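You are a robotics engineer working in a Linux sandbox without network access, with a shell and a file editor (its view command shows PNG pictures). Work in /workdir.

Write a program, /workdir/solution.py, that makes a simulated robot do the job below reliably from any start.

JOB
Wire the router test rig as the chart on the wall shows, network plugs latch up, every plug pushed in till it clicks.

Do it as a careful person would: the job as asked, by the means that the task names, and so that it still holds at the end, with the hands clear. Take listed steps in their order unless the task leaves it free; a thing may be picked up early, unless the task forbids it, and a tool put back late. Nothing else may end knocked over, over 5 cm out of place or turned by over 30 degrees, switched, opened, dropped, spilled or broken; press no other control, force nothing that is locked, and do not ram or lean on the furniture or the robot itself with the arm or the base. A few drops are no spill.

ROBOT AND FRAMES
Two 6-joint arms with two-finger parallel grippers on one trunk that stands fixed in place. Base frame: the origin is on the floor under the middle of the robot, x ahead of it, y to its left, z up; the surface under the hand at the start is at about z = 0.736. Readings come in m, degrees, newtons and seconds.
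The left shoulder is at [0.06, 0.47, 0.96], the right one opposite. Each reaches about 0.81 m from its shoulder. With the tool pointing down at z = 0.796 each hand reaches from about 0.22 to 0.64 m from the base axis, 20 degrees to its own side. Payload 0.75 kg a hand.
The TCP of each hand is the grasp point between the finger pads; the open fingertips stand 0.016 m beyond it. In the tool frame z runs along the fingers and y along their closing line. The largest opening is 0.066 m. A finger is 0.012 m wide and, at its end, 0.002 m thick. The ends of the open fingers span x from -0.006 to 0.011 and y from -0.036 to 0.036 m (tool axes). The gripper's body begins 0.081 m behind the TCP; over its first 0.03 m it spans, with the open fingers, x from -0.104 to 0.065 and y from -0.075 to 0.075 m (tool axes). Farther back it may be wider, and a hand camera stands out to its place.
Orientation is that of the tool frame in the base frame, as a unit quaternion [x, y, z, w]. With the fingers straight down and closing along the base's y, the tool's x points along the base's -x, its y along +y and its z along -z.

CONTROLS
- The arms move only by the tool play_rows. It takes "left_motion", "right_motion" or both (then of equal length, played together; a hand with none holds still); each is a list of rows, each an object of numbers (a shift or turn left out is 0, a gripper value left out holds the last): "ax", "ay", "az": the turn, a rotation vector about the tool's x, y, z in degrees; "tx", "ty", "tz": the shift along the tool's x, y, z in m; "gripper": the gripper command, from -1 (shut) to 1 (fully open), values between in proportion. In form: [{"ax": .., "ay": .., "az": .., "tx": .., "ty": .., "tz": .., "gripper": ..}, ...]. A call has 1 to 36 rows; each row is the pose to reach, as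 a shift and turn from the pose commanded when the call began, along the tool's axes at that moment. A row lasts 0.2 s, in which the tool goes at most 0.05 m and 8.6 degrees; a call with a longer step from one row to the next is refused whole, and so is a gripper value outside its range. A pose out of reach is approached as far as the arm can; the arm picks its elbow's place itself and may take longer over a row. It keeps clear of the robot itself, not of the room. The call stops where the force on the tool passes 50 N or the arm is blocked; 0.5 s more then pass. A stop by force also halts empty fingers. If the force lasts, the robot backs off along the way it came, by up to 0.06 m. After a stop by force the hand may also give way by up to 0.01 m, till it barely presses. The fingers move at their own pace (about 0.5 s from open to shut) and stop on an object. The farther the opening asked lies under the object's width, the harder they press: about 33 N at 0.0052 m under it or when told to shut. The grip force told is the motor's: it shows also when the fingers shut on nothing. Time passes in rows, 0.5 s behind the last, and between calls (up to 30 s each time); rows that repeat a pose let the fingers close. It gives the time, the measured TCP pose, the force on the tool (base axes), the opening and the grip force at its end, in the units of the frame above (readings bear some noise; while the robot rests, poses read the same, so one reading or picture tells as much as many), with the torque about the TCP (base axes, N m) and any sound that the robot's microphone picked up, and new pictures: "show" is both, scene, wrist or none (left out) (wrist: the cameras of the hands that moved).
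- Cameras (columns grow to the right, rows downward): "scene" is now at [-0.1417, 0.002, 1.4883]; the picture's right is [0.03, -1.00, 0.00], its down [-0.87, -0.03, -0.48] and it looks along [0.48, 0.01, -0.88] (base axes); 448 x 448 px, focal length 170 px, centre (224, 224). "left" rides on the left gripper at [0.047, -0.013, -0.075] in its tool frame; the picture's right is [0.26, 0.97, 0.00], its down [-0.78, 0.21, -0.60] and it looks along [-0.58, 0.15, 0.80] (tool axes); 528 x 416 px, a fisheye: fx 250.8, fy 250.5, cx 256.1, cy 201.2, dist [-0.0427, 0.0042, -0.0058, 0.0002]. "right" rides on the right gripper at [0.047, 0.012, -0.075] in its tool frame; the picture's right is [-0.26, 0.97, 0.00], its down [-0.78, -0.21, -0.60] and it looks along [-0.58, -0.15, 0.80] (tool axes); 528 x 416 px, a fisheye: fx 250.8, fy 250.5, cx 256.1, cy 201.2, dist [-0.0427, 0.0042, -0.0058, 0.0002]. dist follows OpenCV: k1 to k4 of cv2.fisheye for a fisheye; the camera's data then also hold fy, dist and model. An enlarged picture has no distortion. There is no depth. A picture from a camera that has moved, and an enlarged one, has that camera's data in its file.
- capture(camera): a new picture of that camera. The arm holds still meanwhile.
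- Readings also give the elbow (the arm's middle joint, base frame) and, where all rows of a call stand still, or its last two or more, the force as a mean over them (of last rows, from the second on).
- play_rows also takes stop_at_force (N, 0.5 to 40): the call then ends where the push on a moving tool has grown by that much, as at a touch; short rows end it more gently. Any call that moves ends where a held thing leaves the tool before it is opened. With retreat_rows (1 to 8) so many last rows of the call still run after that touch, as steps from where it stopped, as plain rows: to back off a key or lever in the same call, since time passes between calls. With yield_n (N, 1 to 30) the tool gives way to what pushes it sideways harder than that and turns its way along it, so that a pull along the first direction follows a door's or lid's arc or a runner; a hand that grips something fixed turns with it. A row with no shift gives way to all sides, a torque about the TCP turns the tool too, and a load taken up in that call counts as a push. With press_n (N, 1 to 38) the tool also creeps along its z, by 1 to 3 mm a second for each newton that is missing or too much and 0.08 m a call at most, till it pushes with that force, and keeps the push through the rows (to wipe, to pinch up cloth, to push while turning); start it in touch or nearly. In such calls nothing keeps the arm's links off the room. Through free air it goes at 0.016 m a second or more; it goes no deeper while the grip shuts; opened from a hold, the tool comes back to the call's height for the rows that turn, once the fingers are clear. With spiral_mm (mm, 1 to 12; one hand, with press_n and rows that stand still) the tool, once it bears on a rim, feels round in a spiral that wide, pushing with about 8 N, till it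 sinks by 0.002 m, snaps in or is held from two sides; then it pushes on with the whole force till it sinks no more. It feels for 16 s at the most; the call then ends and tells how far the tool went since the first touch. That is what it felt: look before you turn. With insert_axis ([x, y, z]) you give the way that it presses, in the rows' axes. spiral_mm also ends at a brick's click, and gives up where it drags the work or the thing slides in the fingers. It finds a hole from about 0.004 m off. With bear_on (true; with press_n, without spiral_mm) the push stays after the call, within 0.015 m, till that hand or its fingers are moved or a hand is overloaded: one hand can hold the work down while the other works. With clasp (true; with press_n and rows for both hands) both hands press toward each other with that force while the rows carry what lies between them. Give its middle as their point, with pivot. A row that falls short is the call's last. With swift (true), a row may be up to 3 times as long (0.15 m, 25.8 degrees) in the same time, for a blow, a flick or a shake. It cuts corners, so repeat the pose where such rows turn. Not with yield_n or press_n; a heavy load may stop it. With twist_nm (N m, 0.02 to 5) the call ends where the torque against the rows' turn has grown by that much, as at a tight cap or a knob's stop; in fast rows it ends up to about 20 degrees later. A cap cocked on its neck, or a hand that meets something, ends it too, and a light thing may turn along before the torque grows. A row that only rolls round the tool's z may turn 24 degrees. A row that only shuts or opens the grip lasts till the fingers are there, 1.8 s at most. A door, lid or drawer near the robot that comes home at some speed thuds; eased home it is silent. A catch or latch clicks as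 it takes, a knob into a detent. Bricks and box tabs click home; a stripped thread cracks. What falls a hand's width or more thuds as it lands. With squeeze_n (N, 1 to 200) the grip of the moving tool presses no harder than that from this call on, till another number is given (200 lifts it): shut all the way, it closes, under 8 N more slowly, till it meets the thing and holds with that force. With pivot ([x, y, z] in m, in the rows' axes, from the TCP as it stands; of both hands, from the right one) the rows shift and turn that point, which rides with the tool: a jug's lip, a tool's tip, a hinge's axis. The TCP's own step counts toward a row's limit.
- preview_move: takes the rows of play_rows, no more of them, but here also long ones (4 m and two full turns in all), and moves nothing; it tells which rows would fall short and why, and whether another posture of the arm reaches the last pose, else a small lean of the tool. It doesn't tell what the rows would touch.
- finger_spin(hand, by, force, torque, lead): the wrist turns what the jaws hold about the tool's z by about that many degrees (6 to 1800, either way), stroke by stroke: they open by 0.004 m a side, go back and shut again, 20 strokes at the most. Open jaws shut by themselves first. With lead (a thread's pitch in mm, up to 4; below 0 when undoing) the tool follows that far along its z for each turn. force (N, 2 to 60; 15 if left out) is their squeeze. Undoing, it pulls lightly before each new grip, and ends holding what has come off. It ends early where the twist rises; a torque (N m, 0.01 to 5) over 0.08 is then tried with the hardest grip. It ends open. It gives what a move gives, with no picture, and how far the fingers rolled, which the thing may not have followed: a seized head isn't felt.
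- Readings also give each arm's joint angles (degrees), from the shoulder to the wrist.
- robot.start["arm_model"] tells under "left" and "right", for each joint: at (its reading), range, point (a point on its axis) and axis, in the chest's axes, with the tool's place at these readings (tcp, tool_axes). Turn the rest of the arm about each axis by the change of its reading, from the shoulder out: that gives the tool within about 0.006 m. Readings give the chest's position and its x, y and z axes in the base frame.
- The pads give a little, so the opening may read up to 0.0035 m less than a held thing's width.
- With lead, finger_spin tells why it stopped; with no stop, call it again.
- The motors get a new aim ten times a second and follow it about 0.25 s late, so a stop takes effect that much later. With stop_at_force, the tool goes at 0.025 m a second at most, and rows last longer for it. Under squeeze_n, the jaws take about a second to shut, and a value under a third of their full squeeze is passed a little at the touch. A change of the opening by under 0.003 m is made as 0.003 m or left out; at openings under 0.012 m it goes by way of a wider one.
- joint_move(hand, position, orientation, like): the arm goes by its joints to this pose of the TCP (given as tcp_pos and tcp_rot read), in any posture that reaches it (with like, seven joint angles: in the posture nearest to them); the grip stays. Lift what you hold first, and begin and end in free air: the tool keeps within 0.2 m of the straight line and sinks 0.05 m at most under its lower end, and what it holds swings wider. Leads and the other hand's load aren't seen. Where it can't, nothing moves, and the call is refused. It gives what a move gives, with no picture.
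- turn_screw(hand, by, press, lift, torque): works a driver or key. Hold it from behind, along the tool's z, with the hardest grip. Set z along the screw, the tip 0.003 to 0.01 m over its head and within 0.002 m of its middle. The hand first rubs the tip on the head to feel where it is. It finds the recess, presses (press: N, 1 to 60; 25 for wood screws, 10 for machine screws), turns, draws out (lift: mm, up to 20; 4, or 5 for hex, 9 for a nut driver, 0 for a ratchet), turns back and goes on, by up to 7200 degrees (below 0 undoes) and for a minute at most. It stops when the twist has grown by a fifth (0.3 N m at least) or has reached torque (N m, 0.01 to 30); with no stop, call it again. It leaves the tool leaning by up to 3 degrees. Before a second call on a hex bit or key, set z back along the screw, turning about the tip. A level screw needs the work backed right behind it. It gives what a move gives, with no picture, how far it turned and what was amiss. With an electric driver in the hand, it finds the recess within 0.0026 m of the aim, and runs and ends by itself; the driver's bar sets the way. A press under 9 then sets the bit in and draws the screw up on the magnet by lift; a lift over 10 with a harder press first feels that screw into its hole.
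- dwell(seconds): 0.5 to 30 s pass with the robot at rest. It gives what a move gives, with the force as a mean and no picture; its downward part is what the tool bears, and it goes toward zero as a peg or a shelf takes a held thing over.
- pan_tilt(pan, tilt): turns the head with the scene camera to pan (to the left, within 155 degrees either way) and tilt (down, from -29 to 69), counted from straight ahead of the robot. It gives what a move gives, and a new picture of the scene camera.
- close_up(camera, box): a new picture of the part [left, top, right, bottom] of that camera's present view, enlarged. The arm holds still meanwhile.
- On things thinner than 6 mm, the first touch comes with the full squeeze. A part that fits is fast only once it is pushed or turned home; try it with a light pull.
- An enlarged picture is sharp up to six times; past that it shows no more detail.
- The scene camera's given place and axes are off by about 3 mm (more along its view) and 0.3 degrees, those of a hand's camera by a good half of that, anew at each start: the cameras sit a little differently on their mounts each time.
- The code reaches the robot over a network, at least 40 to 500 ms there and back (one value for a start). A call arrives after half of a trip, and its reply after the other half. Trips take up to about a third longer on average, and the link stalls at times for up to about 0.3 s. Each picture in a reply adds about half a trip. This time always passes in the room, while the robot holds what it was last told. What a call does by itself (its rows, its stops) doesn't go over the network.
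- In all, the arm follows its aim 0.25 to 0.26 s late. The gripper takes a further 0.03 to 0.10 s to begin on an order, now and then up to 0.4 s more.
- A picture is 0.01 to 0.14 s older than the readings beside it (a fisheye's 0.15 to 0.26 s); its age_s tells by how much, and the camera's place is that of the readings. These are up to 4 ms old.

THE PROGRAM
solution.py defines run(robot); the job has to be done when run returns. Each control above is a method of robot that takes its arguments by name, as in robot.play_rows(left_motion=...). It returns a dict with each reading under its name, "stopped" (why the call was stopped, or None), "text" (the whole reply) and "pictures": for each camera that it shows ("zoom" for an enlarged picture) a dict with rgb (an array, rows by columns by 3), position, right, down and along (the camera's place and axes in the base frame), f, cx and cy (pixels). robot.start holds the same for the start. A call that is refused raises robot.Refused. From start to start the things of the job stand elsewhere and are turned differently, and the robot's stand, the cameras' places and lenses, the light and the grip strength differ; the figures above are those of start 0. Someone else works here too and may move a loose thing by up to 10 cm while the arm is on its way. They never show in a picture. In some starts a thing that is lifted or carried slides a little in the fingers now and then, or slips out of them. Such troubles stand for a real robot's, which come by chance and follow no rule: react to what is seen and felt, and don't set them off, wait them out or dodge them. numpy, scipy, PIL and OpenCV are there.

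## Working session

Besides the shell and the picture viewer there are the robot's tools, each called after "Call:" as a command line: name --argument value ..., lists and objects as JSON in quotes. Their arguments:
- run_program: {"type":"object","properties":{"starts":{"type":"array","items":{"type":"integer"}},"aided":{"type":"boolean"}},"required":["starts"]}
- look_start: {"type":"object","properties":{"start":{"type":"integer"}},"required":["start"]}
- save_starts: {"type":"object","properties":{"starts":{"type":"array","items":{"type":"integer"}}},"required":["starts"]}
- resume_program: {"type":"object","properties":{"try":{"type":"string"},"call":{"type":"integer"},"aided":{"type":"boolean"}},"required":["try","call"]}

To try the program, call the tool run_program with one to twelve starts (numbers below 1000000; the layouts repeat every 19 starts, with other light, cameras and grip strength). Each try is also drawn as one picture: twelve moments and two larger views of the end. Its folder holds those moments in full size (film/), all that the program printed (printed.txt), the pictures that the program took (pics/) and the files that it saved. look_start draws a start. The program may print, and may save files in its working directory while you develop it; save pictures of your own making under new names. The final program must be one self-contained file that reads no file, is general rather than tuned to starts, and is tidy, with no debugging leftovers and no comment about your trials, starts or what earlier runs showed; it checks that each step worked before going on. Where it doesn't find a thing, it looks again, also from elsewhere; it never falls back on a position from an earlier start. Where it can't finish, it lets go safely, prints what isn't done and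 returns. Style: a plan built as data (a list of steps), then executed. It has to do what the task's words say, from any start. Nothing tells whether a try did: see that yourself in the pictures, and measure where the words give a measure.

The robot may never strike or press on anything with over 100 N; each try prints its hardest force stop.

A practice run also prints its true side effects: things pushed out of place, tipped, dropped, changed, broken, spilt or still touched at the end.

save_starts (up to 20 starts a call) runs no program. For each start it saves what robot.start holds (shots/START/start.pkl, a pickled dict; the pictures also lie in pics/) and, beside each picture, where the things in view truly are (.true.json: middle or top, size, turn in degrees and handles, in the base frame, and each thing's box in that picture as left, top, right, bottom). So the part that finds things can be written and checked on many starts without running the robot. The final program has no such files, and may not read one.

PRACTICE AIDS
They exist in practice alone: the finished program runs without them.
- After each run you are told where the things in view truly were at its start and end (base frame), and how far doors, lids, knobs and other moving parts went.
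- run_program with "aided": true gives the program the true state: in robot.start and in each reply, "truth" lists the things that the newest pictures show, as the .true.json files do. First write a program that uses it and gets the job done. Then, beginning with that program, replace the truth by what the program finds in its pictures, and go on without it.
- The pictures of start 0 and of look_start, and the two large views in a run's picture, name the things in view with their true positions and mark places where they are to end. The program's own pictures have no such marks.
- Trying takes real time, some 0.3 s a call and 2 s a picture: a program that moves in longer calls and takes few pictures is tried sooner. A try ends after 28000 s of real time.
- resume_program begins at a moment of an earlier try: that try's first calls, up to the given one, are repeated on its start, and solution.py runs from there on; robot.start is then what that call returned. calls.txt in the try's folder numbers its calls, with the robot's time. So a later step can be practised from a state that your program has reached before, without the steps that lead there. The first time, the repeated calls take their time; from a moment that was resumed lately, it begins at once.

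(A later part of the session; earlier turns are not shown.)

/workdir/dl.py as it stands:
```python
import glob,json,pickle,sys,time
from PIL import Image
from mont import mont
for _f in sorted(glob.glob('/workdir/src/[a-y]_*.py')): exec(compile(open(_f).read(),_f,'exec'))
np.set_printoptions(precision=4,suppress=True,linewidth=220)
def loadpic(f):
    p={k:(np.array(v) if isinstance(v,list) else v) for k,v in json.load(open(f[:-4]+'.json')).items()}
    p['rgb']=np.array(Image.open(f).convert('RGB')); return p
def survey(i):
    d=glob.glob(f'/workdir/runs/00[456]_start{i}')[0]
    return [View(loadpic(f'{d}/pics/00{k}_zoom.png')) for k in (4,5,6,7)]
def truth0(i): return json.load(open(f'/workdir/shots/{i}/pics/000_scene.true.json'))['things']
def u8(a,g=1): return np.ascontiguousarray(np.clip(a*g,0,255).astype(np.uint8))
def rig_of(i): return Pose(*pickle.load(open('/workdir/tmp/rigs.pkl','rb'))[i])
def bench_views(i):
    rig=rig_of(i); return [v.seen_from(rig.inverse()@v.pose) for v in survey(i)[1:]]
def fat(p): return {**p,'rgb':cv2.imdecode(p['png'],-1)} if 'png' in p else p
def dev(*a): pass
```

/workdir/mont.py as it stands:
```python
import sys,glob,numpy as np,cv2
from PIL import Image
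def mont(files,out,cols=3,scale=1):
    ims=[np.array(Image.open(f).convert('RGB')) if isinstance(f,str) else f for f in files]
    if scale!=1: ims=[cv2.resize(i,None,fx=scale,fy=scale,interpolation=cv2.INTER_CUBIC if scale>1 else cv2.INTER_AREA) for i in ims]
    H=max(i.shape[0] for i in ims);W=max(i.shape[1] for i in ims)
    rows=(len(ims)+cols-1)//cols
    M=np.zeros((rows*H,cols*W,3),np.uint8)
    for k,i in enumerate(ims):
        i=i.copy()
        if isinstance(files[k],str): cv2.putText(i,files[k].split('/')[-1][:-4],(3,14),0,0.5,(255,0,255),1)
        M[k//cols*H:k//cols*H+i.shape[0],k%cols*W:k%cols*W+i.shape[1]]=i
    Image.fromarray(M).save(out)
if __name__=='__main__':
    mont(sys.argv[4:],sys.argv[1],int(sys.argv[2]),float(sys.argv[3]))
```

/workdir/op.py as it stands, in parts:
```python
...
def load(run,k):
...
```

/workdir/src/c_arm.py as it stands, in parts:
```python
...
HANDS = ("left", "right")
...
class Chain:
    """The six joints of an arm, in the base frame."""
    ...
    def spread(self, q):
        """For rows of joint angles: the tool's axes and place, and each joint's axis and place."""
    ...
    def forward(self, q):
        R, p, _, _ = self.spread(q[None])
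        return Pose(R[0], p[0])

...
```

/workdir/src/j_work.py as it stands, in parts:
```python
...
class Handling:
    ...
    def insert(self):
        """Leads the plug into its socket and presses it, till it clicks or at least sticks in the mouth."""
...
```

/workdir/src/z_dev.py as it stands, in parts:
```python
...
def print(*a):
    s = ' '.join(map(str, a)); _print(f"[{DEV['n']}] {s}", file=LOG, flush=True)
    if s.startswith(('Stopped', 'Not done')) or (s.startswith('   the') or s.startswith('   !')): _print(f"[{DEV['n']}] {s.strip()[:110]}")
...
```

View /workdir/tmp/a.png

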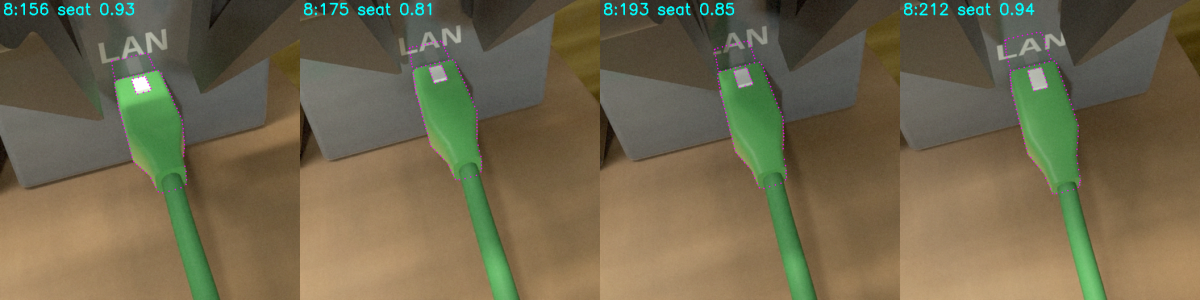

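Call:
resume_program --try "022_start10" --call 114

```text
start 10: the program ran to its end; ended at 567 s after 172 calls; force stops 8, the hardest at 50 N; side effects: rig lead b is still touched; picture: runs/026_start10/film.png
truly, at the start (base frame, m): blue network lead middle [0.364, 0.386, 0.73]; blue network plug middle [0.423, 0.327, 0.733], turned -133.0 degrees; yellow network lead middle [0.281, -0.009, 0.731]; yellow network plug middle [0.383, 0.008, 0.733], turned -100.0 degrees; yellow network plug middle [0.383, -0.056, 0.733], turned -105.0 degrees; green network lead middle [0.274, -0.194, 0.73]; green network plug middle [0.34, -0.22, 0.733], turned -137.0 degrees; green network plug middle [0.329, -0.247, 0.733], turned -117.0 degrees; power lead middle [0.304, 0.225, 0.73]; power plug middle [0.398, 0.216, 0.733], turned -116.0 degrees; power plug middle [0.373, 0.142, 0.733], turned -131.0 degrees; power lead middle [0.294, 0.061, 0.73]; power plug middle [0.368, 0.078, 0.733], turned -98.0 degrees; power plug middle [0.403, 0.057, 0.733], turned -87.0 degrees; power lead middle [0.265, -0.079, 0.73]; power plug middle [0.351, -0.106, 0.733], turned -125.0 degrees
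truly, at the end (base frame, m): blue network lead middle [0.364, 0.386, 0.73]; blue network plug middle [0.423, 0.327, 0.733], turned -133.0 degrees; yellow network lead middle [0.28, -0.009, 0.73]; yellow network plug middle [0.383, 0.008, 0.733], turned -100.0 degrees; yellow network plug middle [0.381, -0.055, 0.733], turned -104.0 degrees; green network lead middle [0.368, -0.241, 0.746]; green network plug middle [0.434, -0.23, 0.735], turned -109.0 degrees; green network plug middle [0.446, -0.262, 0.758], turned -93.0 degrees; power lead middle [0.304, 0.225, 0.73]; power plug middle [0.398, 0.216, 0.733], turned -116.0 degrees; power plug middle [0.373, 0.142, 0.733], turned -131.0 degrees; power lead middle [0.295, 0.061, 0.73]; power plug middle [0.369, 0.08, 0.733], turned -97.0 degrees; power plug middle [0.403, 0.057, 0.733], turned -87.0 degrees; power lead middle [0.36, -0.052, 0.745]; power plug middle [0.455, -0.03, 0.757], turned -92.0 degrees
up0 sp3 1.7,0.3,-0.1 12N>7.0,-0.5,-2.0  5s 19N>11.2,0.0,-3.1 T 18s seat 10.4 neck 20N>12.8,2.4,-3.0 SNAP 9s seat 12.2
up0.3 sp3 2.1,0.1,0.2 12N>11.6,0.4,0.1 SNAP 10s seat 11.7
up0.3 sp3 1.9,-0.4,0.3 16N>12.7,0.1,-1.0 SNAP 11s seat 13.0
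up0.3 sp5 1.7,0.2,-1.6 12N>9.3,0.8,-2.1  9s 19N>12.8,0.8,-2.8 SNAP 7s seat 13.1
up0 sp3 1.3,0.7,-0.8 12N>8.6,0.5,-0.3  6s 19N>12.5,0.9,-2.1 SNAP 12s seat 12.7
up0.3 sp3 0.9,-0.5,-0.5 12N>10.2,0.5,-2.1  12s 19N>12.2,0.5,-3.8 SNAP 5s seat 12.5
up0.3 sp3 1.5,-0.2,-1.3 16N>12.9,1.3,-3.2 SNAP 7s seat 12.9
up0.3 sp5 2.4,0.5,0.0 12N>10.8,0.6,-0.3  10s 19N>12.1,0.2,-1.5 SNAP 6s seat 12.7
```

```bash
cd /workdir && cat > tmp/n2.py <<'EOF'
import sys; sys.path.insert(0,'/workdir')
from dl import *
np.set_printoptions(precision=1)
for d in sorted(glob.glob(f'runs/{sys.argv[1]}*')):
    model=pickle.load(open(d+'/cal.pkl','rb'))[0]; ch={h:Chain(model[h],np.array([0,0,.96])) for h in HANDS}; last=-9; cnt=0
    for n,h,start,goal,q,aim,bias,way,L in pickle.load(open(d+'/notes.pkl','rb')):
        c=ch[h]; miss=(c.forward(q).p-c.forward(goal).p)*1000; P=c.spread(aim[None])[3][0]
        if np.abs(np.degrees(bias)).max()>1.3 or np.abs(np.degrees(q-goal)).max()>2.2:
            if n-last>12 and cnt<6: cnt+=1; print(d[-2:],n,h[0],'miss',miss,'dq',np.degrees(q-goal),'q',np.degrees(aim).round(),'wrist',round(np.linalg.norm(P[4]-P[1])*1000),'p',(c.forward(aim).p*1000).round())
            last=n
print(np.degrees(ch['left'].limits).T, np.degrees(ch['right'].limits).T)
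EOF
python3 tmp/n2.py 022 | sed 's/  */ /g; s/\. / /g'
```

```text
10 117 r miss [-0.1 -1.3 0 ] dq [-0.2 -0.1 0.1 0.4 -0.2 -0.7] q [ 38 26 121 -56 21 85.] wrist 350 p [ 428 -257 776.]
10 257 r miss [1.3 1.6 0.3] dq [ 0.1 0.3 -0.7 -0.2 0.4 0.1] q [ 57 44 80 -25 48 71.] wrist 499 p [401 -59 774.]
10 390 l miss [ 0.6 0.5 -0.6] dq [-0.2 0.1 -0.1 -0.4 -0.2 0.1] q [ 32 21 127 -109 17 125.] wrist 320 p [461 288 812.]
10 507 r miss [-5.2 3.5 -0.1] dq [ 0.5 -0.2 0.3 0.4 -0.2 -0.3] q [ 58 47 68 -30 54 71.] wrist 534 p [436 -18 825.]
11 264 l miss [-1.5 3 1.2] dq [-0.3 -0.5 0.4 1.5 0.1 -2.2] q [ 34 24 123 -59 17 84.] wrist 338 p [433 278 781.]
11 449 l miss [23.3 0.5 -0.9] dq [-2 1.8 -3 -1.4 -0.6 -1.2] q [ 63 54 71 -59 44 90.] wrist 526 p [440 -9 773.]
11 463 l miss [35.2 15.5 4.8] dq [-3.6 0.7 -1.7 -1.5 0 -0.2] q [ 67 53 76 -72 42 103.] wrist 512 p [414 -32 785.]
11 537 r miss [-2 0.6 0 ] dq [ 0.2 0 -0.1 -0.1 0.3 0 ] q [ 59 54 60 -30 58 73.] wrist 551 p [439 -10 791.]
12 370 r miss [134.2 -22.5 8.4] dq [-13.3 2.5 -4.6 -5.2 -8.9 -6.7] q [ 60 49 70 -36 44 84.] wrist 529 p [430 12 799.]
12 443 l miss [ 1.7 -6.2 -2.6] dq [ 2.5 0.6 0.2 -0.2 -0 2.4] q [ -1 -37 121 -4 97 -3.] wrist 347 p [ 220 488 1066.]
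12 652 l miss [23 -0.8 0 ] dq [-2 1.4 -2.4 -0.8 -1.9 -0.9] q [ 59 52 63 -34 49 72.] wrist 544 p [444 -9 795.]
12 698 l miss [-4.5 -8 4.4] dq [ 0.8 -0.1 -0.4 -0.4 -0.2 0.1] q [ 60 54 64 -41 51 77.] wrist 542 p [450 4 787.]
23 154 l miss [23.8 2.8 19.2] dq [-1.8 -1.4 -1 -1.3 -2.3 -0.2] q [ 36 32 99 -14 32 49.] wrist 436 p [476 204 792.]
23 256 l miss [-0.1 -0 -0.1] dq [ 0.1 -0.1 0.3 1.3 -0.5 -0.6] q [ 14 27 119 49 15 -74.] wrist 358 p [475 323 772.]
23 275 l miss [ 0.7 -2.5 -3.6] dq [-0.7 0.4 0.5 1.3 -0.4 -2.1] q [ -5 -38 120 4 97 -8.] wrist 352 p [ 225 472 1075.]
23 299 l miss [28.3 4.6 6.3] dq [-1.3 0.5 -1.8 -2 -4.3 0.4] q [ 17 25 110 -8 38 25.] wrist 395 p [467 363 798.]
23 388 l miss [31.8 -1 23.5] dq [-1.6 -1 -3.3 -9 -1.3 7.9] q [ 17 22 128 -80 7 100.] wrist 319 p [462 368 780.]
23 533 l miss [26.6 21.3 -1.5] dq [-3.1 0.9 -1.2 -1.3 -0.4 -0.8] q [ 47 47 71 -15 48 54.] wrist 526 p [483 76 795.]
t8 147 r miss [-0.7 -0.8 -0.6] dq [ 0 0 0.4 -2 -0.2 2.2] q [ 36 26 121 -63 17 88.] wrist 348 p [ 438 -263 775.]
t8 177 r miss [ 2.1 -9.8 -3 ] dq [-7.2 -2.3 1.7 3 -3.8 -6.2] q [ -3 -38 120 -3 99 -6.] wrist 353 p [ 216 -488 1074.]
t8 192 r miss [ 6.1 0.8 -6.9] dq [-0.6 1.2 -0 -0.7 -2.8 0.6] q [ 32 25 110 -23 31 41.] wrist 394 p [ 458 -265 804.]
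t8 214 r miss [ 7.3 -14.8 -8.5] dq [-8.2 -1.5 2.4 2.7 -5.7 -5.4] q [ -3 -37 120 -4 99 -5.] wrist 354 p [ 219 -492 1073.]
t8 259 r miss [16.4 -4.9 8.7] dq [-2.3 -0.8 -0.6 1.3 -1.8 -1.8] q [ 34 28 113 -18 30 42.] wrist 384 p [ 428 -262 772.]
t8 325 r miss [ 0.3 -0.1 -0.1] dq [-0.1 0 -0 -0.1 -0.1 -0.1] q [ 37 22 119 -54 23 76.] wrist 357 p [ 448 -259 811.]
t9 153 l miss [20.9 -1 -0.5] dq [-1.6 1.1 -2 -0.3 -2.3 -1.2] q [ 57 62 40 -13 75 53.] wrist 587 p [424 -11 798.]
t9 270 r miss [-0.3 -0.5 0.1] dq [ 0 -0 0.2 -0.7 0.1 0.8] q [ 41 20 137 -97 21 138.] wrist 274 p [ 374 -293 776.]
t9 409 l miss [ 1 3.8 12.9] dq [-0.1 -1.8 0.5 -1.5 1.6 1.8] q [ 69 56 60 35 47 -72.] wrist 553 p [ 207 -140 778.]
[[-175 -104 2 -175 -105 -175.]
 [ 175 70 178 175 126 175.]] [[-175 -104 2 -175 -105 -175.]
 [ 175 70 178 175 126 175.]]
```

```bash
cd /workdir && ls && wc -l src/* && cat build.sh
```

```text
__pycache__
both.sh
build.sh
dl.py
ed.py
hv.py
lg.py
lib0.py
mkexp.py
mont.py
old
op.py
pics
ps.py
runs
shots
solution.py
src
st.py
start0
sv.py
tmp
vp.py
   162 src/a_base.py
   118 src/b_rig.py
   213 src/c_arm.py
   173 src/d_plug.py
   178 src/e_hand.py
   180 src/f_bench.py
    66 src/g_chart.py
   155 src/h_trace.py
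   385 src/i_plan.py
   259 src/j_work.py
   225 src/k_job.py
    46 src/z_dev.py
  2160 total
#!/bin/sh
# ./build.sh [final | 'extra dev line']
cd /workdir
if [ "$1" = final ]; then cat src/[a-y]_*.py | grep -v '# DEV$' > solution.py; else (cat src/[a-y]_*.py src/z_dev.py; echo "DEV_SEATED = []"; echo "$1") > solution.py; fi
python3 -m py_compile solution.py
```

```bash
cd /workdir && cat src/a_base.py src/c_arm.py
```

```text
"""Wires the router test rig as the chart on the wall shows.

The head camera reads the chart and finds the rig and the leads. Each plug is then taken from
the bench and led into its socket under the eye of the hand's own camera. Places are kept in
the rig's frame: x into the devices, y to the left along their fronts, z up from the bench.
"""
import itertools
from contextlib import suppress
from dataclasses import dataclass, replace

import cv2
import numpy as np
from scipy import ndimage
from scipy.optimize import least_squares
from scipy.spatial import KDTree
from scipy.spatial.transform import Rotation

MM = 0.001
X, Y, Z = np.eye(3)


# ---------------------------------------------------------------- geometry

def unit(v):
    return v / np.linalg.norm(v, axis=-1, keepdims=True)


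def turn(rotvec):
    return Rotation.from_rotvec(rotvec).as_matrix()


def rotvec(matrix):
    return Rotation.from_matrix(matrix).as_rotvec()


def heading(yaw):
    return np.array([np.cos(yaw), np.sin(yaw), 0.0])


def wrap(angle):
    return (angle + np.pi) % (2 * np.pi) - np.pi


@dataclass
class Pose:
    """A rigid frame: its axes are the columns of R, its origin is p."""
    R: np.ndarray
    p: np.ndarray

    def __matmul__(self, other):
        return Pose(self.R @ other.R, self.R @ other.p + self.p)

    def __call__(self, points):
        return np.asarray(points) @ self.R.T + self.p

    def inverse(self):
        return Pose(self.R.T, -self.R.T @ self.p)

    def local(self, points):
        return (np.asarray(points) - self.p) @ self.R

    def shifted(self, shift):
        return Pose(self.R, self.p + shift)

    def nudged(self, six):
        """This frame shifted by six[:3] and turned about its origin by six[3:]."""
        return Pose(turn(six[3:]) @ self.R, self.p + six[:3])


class View:
    """A picture with its camera. Pixel centres lie at whole numbers."""

    def __init__(self, picture, pose=None):
        self.picture = picture
        self.rgb = np.asarray(picture["rgb"], np.float32)
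        self.focal = np.array([picture["f"], picture.get("fy", picture["f"])])
        self.centre = np.array([picture["cx"], picture["cy"]]) - 0.5
        self.dist = picture.get("dist") if picture.get("model") == "fisheye" else None
        axes = np.column_stack([picture["right"], picture["down"], picture["along"]])
        self.pose = pose or Pose(Rotation.from_matrix(axes).as_matrix(), np.array(picture["position"]))

    def seen_from(self, pose):
        return View(self.picture, pose)

    def pixels(self, local):
        """Where points given in the camera's own axes show."""
        if self.dist is None:
            return local[..., :2] / np.maximum(local[..., 2:], 1e-6) * self.focal + self.centre
        radius = np.maximum(np.linalg.norm(local[..., :2], axis=-1, keepdims=True), 1e-9)
        angle = np.minimum(np.arctan2(radius, local[..., 2:]), 1.4)
        return local[..., :2] / radius * self._bend(angle) * self.focal + self.centre

    def _bend(self, angle):
        return angle * (1 + sum(k * angle ** (2 * i + 2) for i, k in enumerate(self.dist)))

    def project(self, points):
        return self.pixels(self.pose.local(points))

    def rays(self, pixels):
        flat = (np.asarray(pixels, float) - self.centre) / self.focal
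        if self.dist is None:
            return unit(np.concatenate([flat, np.ones_like(flat[..., :1])], -1)) @ self.pose.R.T
        bent = np.maximum(np.linalg.norm(flat, axis=-1, keepdims=True), 1e-9)
        angles = np.linspace(0, 1.4, 400)
        angle = np.interp(bent, self._bend(angles), angles)
        return np.concatenate([flat / bent * np.sin(angle), np.cos(angle)], -1) @ self.pose.R.T

    def on_plane(self, pixels, normal, offset):
        rays = self.rays(pixels)
        return self.pose.p + rays * ((offset - self.pose.p @ normal) / (rays @ normal))[..., None]

    def shows(self, pixels, margin=1):
        height, width = self.rgb.shape[:2]
        inside = ((pixels >= margin) & (pixels <= [width - 1 - margin, height - 1 - margin])).all(-1)
        if self.dist is not None:
            inside &= np.linalg.norm(pixels - self.centre, axis=-1) < self.focal[0] - margin
        return inside

    def sample(self, points, image=None):
        """Colours at a grid of points, and which of these are in the picture."""
        pixels = self.project(points).astype(np.float32)
        image = self.rgb if image is None else image
        colours = cv2.remap(image, pixels[..., 0], pixels[..., 1], cv2.INTER_LINEAR,
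                            borderMode=cv2.BORDER_REPLICATE)
        return colours, self.shows(pixels)


def grid(centre, across, down, size, step):
    """A flat grid of points round centre, size = (width, height)."""
    columns, rows = (np.arange(-round(s / 2 / step), round(s / 2 / step) + 1) * step for s in size)
    return np.asarray(centre) + columns[None, :, None] * across + rows[:, None, None] * down


def mosaic(views, points):
    """Colours at a grid of points, each from the view that has it nearest its middle."""
    colours = np.zeros(points.shape, np.float32)
    best = np.full(points.shape[:2], np.inf)
    for view in views:
        sampled, inside = view.sample(points)
        off = np.abs(view.project(points) - np.array(view.rgb.shape[1::-1]) / 2).max(-1)
        better = inside & (off < best)
        colours[better], best[better] = sampled[better], off[better]
    return colours, np.isfinite(best)


def blur(image, sigma):
    return cv2.GaussianBlur(image, (0, 0), sigma)


def log_grey(rgb):
    return np.log(rgb.mean(-1) + 12)


def peak(scores):
    """The highest score and its place (column, row) from the middle, to a fraction of a cell."""
    row, column = np.unravel_index(np.argmax(scores), scores.shape)
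    if not (0 < row < scores.shape[0] - 1 and 0 < column < scores.shape[1] - 1):
        return -1.0, np.zeros(2)
    place = np.array([column, row], float) - (np.array(scores.shape[::-1]) - 1) / 2
    for k, (a, b, c) in enumerate((scores[row, column - 1:column + 2], scores[row - 1:row + 2, column])):
        place[k] += 0.5 * (a - c) / min(a - 2 * b + c, -1e-9)
    return float(scores[row, column]), place


# ---------------------------------------------------------------- the arms' geometry

JOINTS = [0, 1, 3, 4, 5, 6]
HANDS = ("left", "right")
IDENTITY = Pose(np.eye(3), np.zeros(3))


class Chain:
    """The six joints of an arm, in the base frame."""

    def __init__(self, model, chest):
        self.axes = unit(np.array(model["axis"])[JOINTS])
        self.points = np.array(model["point"])[JOINTS] + chest
        self.at = np.radians(model["at"])[JOINTS]
        self.limits = np.radians(model["range"])[JOINTS]
        self.tool = Pose(Rotation.from_matrix(np.transpose(model["tool_axes"])).as_matrix(), model["tcp"] + chest)
        self.skews = [np.cross(np.eye(3), axis) for axis in self.axes]

    def spread(self, q):
        """For rows of joint angles: the tool's axes and place, and each joint's axis and place."""
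        R, p, axes, points = np.tile(np.eye(3), (len(q), 1, 1)), np.zeros((len(q), 3)), [], []
        for axis, point, skew, angle in zip(self.axes, self.points, self.skews, (q - self.at).T):
            axes.append(R @ axis)
            points.append(R @ point + p)
            angle = angle[:, None, None]
            R = R @ (np.eye(3) + np.sin(angle) * skew + (1 - np.cos(angle)) * (skew @ skew))
            p = points[-1] - R @ point
        return R @ self.tool.R, R @ self.tool.p + p, np.stack(axes, 1), np.stack(points, 1)

    def forward(self, q):
        R, p, _, _ = self.spread(q[None])
        return Pose(R[0], p[0])

    def weights(self, q):
        """The rough torque of the arm's own weight at each joint, for rows of joint angles."""
        _, tool, axes, points = self.spread(q)
        links = ((1, (points[:, 1] + points[:, 2]) / 2), (3, (points[:, 2] + points[:, 4]) / 2),
                 (5, 0.6 * points[:, 4] + 0.4 * tool))
        return sum(8.0 * (axes * np.cross(middle[:, None] - points, -Z)).sum(-1) * (np.arange(6) <= last)
                   for last, middle in links)

    def solve(self, pose, q):
        """The joint angles nearest to q that give this pose, or None."""
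        for _ in range(30):
            R, p, axes, points = (part[0] for part in self.spread(q[None]))
            miss = np.r_[pose.p - p, rotvec(pose.R @ R.T)]
            if np.abs(miss).max() < 1e-5:
                return q
            jacobian = np.c_[np.cross(axes, p - points), axes].T
            step = np.linalg.solve(jacobian.T @ jacobian + 1e-7 * np.eye(6), jacobian.T @ miss)
            q = q + step * min(1.0, 0.3 / np.abs(step).max())
        return None


# ---------------------------------------------------------------- where the hands truly are

@dataclass
class Mark:
    """A small flat patch of the rig, as the head camera saw it."""
    centre: np.ndarray
    down: np.ndarray
    size: np.ndarray
    socket: Socket = None
    template: np.ndarray = None


MARK_STEP = 0.5 * MM


def rig_marks(views):
    marks = []
    for socket in SOCKETS:
        size = np.array([22, 17] if socket.kind == "network" else [16, 15]) * MM
        marks.append(Mark(socket.centre, -Z, size, socket))
        marks.append(Mark(np.array([0, socket.y, LABEL_HEIGHT]), -Z, np.array([28, 12]) * MM))
    for device, side in itertools.product(DEVICES, (-1, 1)):
        centre = np.array([18 * MM, (device.left + device.right) / 2 + side * 18 * MM, device.height])
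        marks.append(Mark(centre, -X, np.array([36, 20]) * MM))
    for mark in marks:
        mark.template = log_grey(mosaic(views, grid(mark.centre, -Y, mark.down, mark.size, MARK_STEP))[0])
    return marks


def sight_marks(view, marks, reach, least=0.68, guesses=1):
    """Finds marks within reach of where the view expects them: rows of mark, pixel and score."""
    grey, sightings = log_grey(view.rgb), []
    for mark in marks:
        away = view.pose.p - mark.centre
        facing = unit(away) @ np.cross(mark.down, -Y)
        coarse = np.linalg.norm(away) / view.focal[0] > 2.2 * MM * facing
        if facing < 0.35 or coarse or not view.shows(view.project(mark.centre), 8):
            continue
        image, _ = view.sample(grid(mark.centre, -Y, mark.down, mark.size + 2 * reach, MARK_STEP), grey)
        scores = np.max([cv2.matchTemplate(blur(image, own), blur(mark.template, other), cv2.TM_CCOEFF_NORMED)
                         for own, other in ((0.8, 0.1), (0.8, 2.0), (2.0, 0.1))], 0)
        for _ in range(guesses):
            score, place = peak(scores)
            if score > least:
                seen = mark.centre + MARK_STEP * (place[1] * mark.down - place[0] * Y)
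                sightings.append((mark, view.project(seen), score))
            row, column = np.unravel_index(np.argmax(scores), scores.shape)
            scores[max(0, row - 12):row + 13, max(0, column - 12):column + 13] = -1
    return sightings


def agreeing_sightings(view, marks):
    """Of many guesses at the marks, those that one turn of the camera explains."""
    sightings = sight_marks(view, marks, 35 * MM, 0.55, guesses=3)
    if len(sightings) < 4:
        return []
    seen = view.rays([pixel for _, pixel, _ in sightings])
    expected = unit(np.array([mark.centre for mark, _, _ in sightings]) - view.pose.p)
    weights = np.array([score for _, _, score in sightings]) - 0.45
    best, chosen = 0.0, []
    for pair in map(list, itertools.combinations(np.argsort(-weights)[:25], 2)):
        if np.prod(expected[pair], 0).sum() > 0.995:
            continue
        rotation = Rotation.align_vectors(expected[pair], seen[pair])[0]
        misses = np.linalg.norm(rotation.apply(seen) - expected, axis=1)
        support = weights @ np.clip(1 - (misses / 0.035) ** 2, 0, 1)
        if rotation.magnitude() < 0.25 and support > best:
            best, chosen = support, [s for s, miss in zip(sightings, misses) if miss < 0.03]
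    return chosen


def fit_view(view, sightings, shift=10 * MM, angle=0.07):
    """The view moved so that it explains the sightings, and those that it explains."""
    if len(sightings) < 2:
        return view, []
    points = np.array([mark.centre for mark, _, _ in sightings])
    pixels = np.array([pixel for _, pixel, _ in sightings])
    noise = 0.4 * max(1.0, view.focal[0] / 400)

    def misses(q):
        off = view.pixels(view.pose.nudged(q).local(points)) - pixels
        return np.r_[off.ravel() / noise, q[:3] / shift, q[3:] / angle]

    start = least_squares(misses, np.zeros(6), x_scale=0.01, loss="soft_l1").x
    fit = least_squares(misses, start, x_scale=0.01, loss="cauchy", f_scale=1.5)
    good = np.linalg.norm(fit.fun[:-6].reshape(-1, 2), axis=1) < 3
    return view.seen_from(view.pose.nudged(fit.x)), [s for s, ok in zip(sightings, good) if ok]


class Calibration:
    """The joints' offsets and give, the hand cameras' seats and the rig's place.

    They are fitted to all that the hand cameras have seen of the rig.
    """
    HAND_DOUBT = np.r_[[0.02] * 3, [0.05] * 3, 1e-6, 0.002, 0.002, 0.01, 0.012, 1e-6, [1.5 * MM] * 3, [0.003] * 3]
    RIG_DOUBT = np.r_[[6 * MM] * 3, [0.004] * 2, 0.006]
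    DOUBT = np.r_[HAND_DOUBT, HAND_DOUBT, RIG_DOUBT]

    def __init__(self, chains, rig):
        self.chains, self.first_rig = chains, rig
        self.values = np.zeros(len(self.DOUBT))
        self.shots = {hand: [] for hand in HANDS}

    def _parts(self, hand, values):
        own = values[18 * HANDS.index(hand):][:18]
        return own[:6], own[6:12], IDENTITY.nudged(own[12:])

    def _rig(self, values):
        return self.first_rig @ IDENTITY.nudged(values[36:])

    @property
    def rig(self):
        return self._rig(self.values)

    def joint_errors(self, hand, q):
        offsets, give, _ = self._parts(hand, self.values)
        return offsets + give * self.chains[hand].weights(q[None])[0]

    def true_pose(self, hand, q, read):
        """Where a frame that rides on the hand and is read at `read` lies in the rig's frame."""
        chain = self.chains[hand]
        return self.rig.inverse() @ chain.forward(q + self.joint_errors(hand, q)) @ chain.forward(q).inverse() @ read

    def true_view(self, hand, q, picture):
        view = View(picture)
        return view.seen_from(self.true_pose(hand, q, view.pose) @ self._parts(hand, self.values)[2])

    def add(self, hand, q, picture, sightings):
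        view, chain = View(picture), self.chains[hand]
        pixels = np.array([pixel for _, pixel, _ in sightings])
        self.shots[hand].append((q, chain.weights(q[None])[0], chain.forward(q).inverse() @ view.pose,
                                 np.array([mark.centre for mark, _, _ in sightings]),
                                 view.seen_from(IDENTITY).rays(pixels)))

    def refit(self):
        """Gives the median miss, as an angle."""
        packed = {}
        for hand, shots in self.shots.items():
            if shots:
                q, weights, seats, points, rays = zip(*shots)
                packed[hand] = (np.array(q), np.array(weights), np.array([s.R for s in seats]),
                                np.array([s.p for s in seats]), np.vstack(points), np.vstack(rays),
                                np.repeat(np.arange(len(shots)), [len(p) for p in points]))

        def misses(scaled):
            values, out = scaled * self.DOUBT, []
            for hand, (q, weights, seat_axes, seat_places, points, rays, shot) in packed.items():
                offsets, give, mount = self._parts(hand, values)
                R, p, _, _ = self.chains[hand].spread(q + offsets + give * weights)
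                in_tool = np.einsum("ni,nij->nj", self._rig(values)(points) - p[shot], R[shot])
                local = mount.local(np.einsum("ni,nij->nj", in_tool - seat_places[shot], seat_axes[shot]))
                out.append((unit(local) - rays).ravel() / 0.0016)
            return np.r_[np.concatenate(out), scaled]

        fit = least_squares(misses, self.values / self.DOUBT, loss="soft_l1", max_nfev=15)
        self.values = fit.x * self.DOUBT
        return 0.0016 * np.median(np.linalg.norm(fit.fun[:-len(self.DOUBT)].reshape(-1, 3), axis=1))
```

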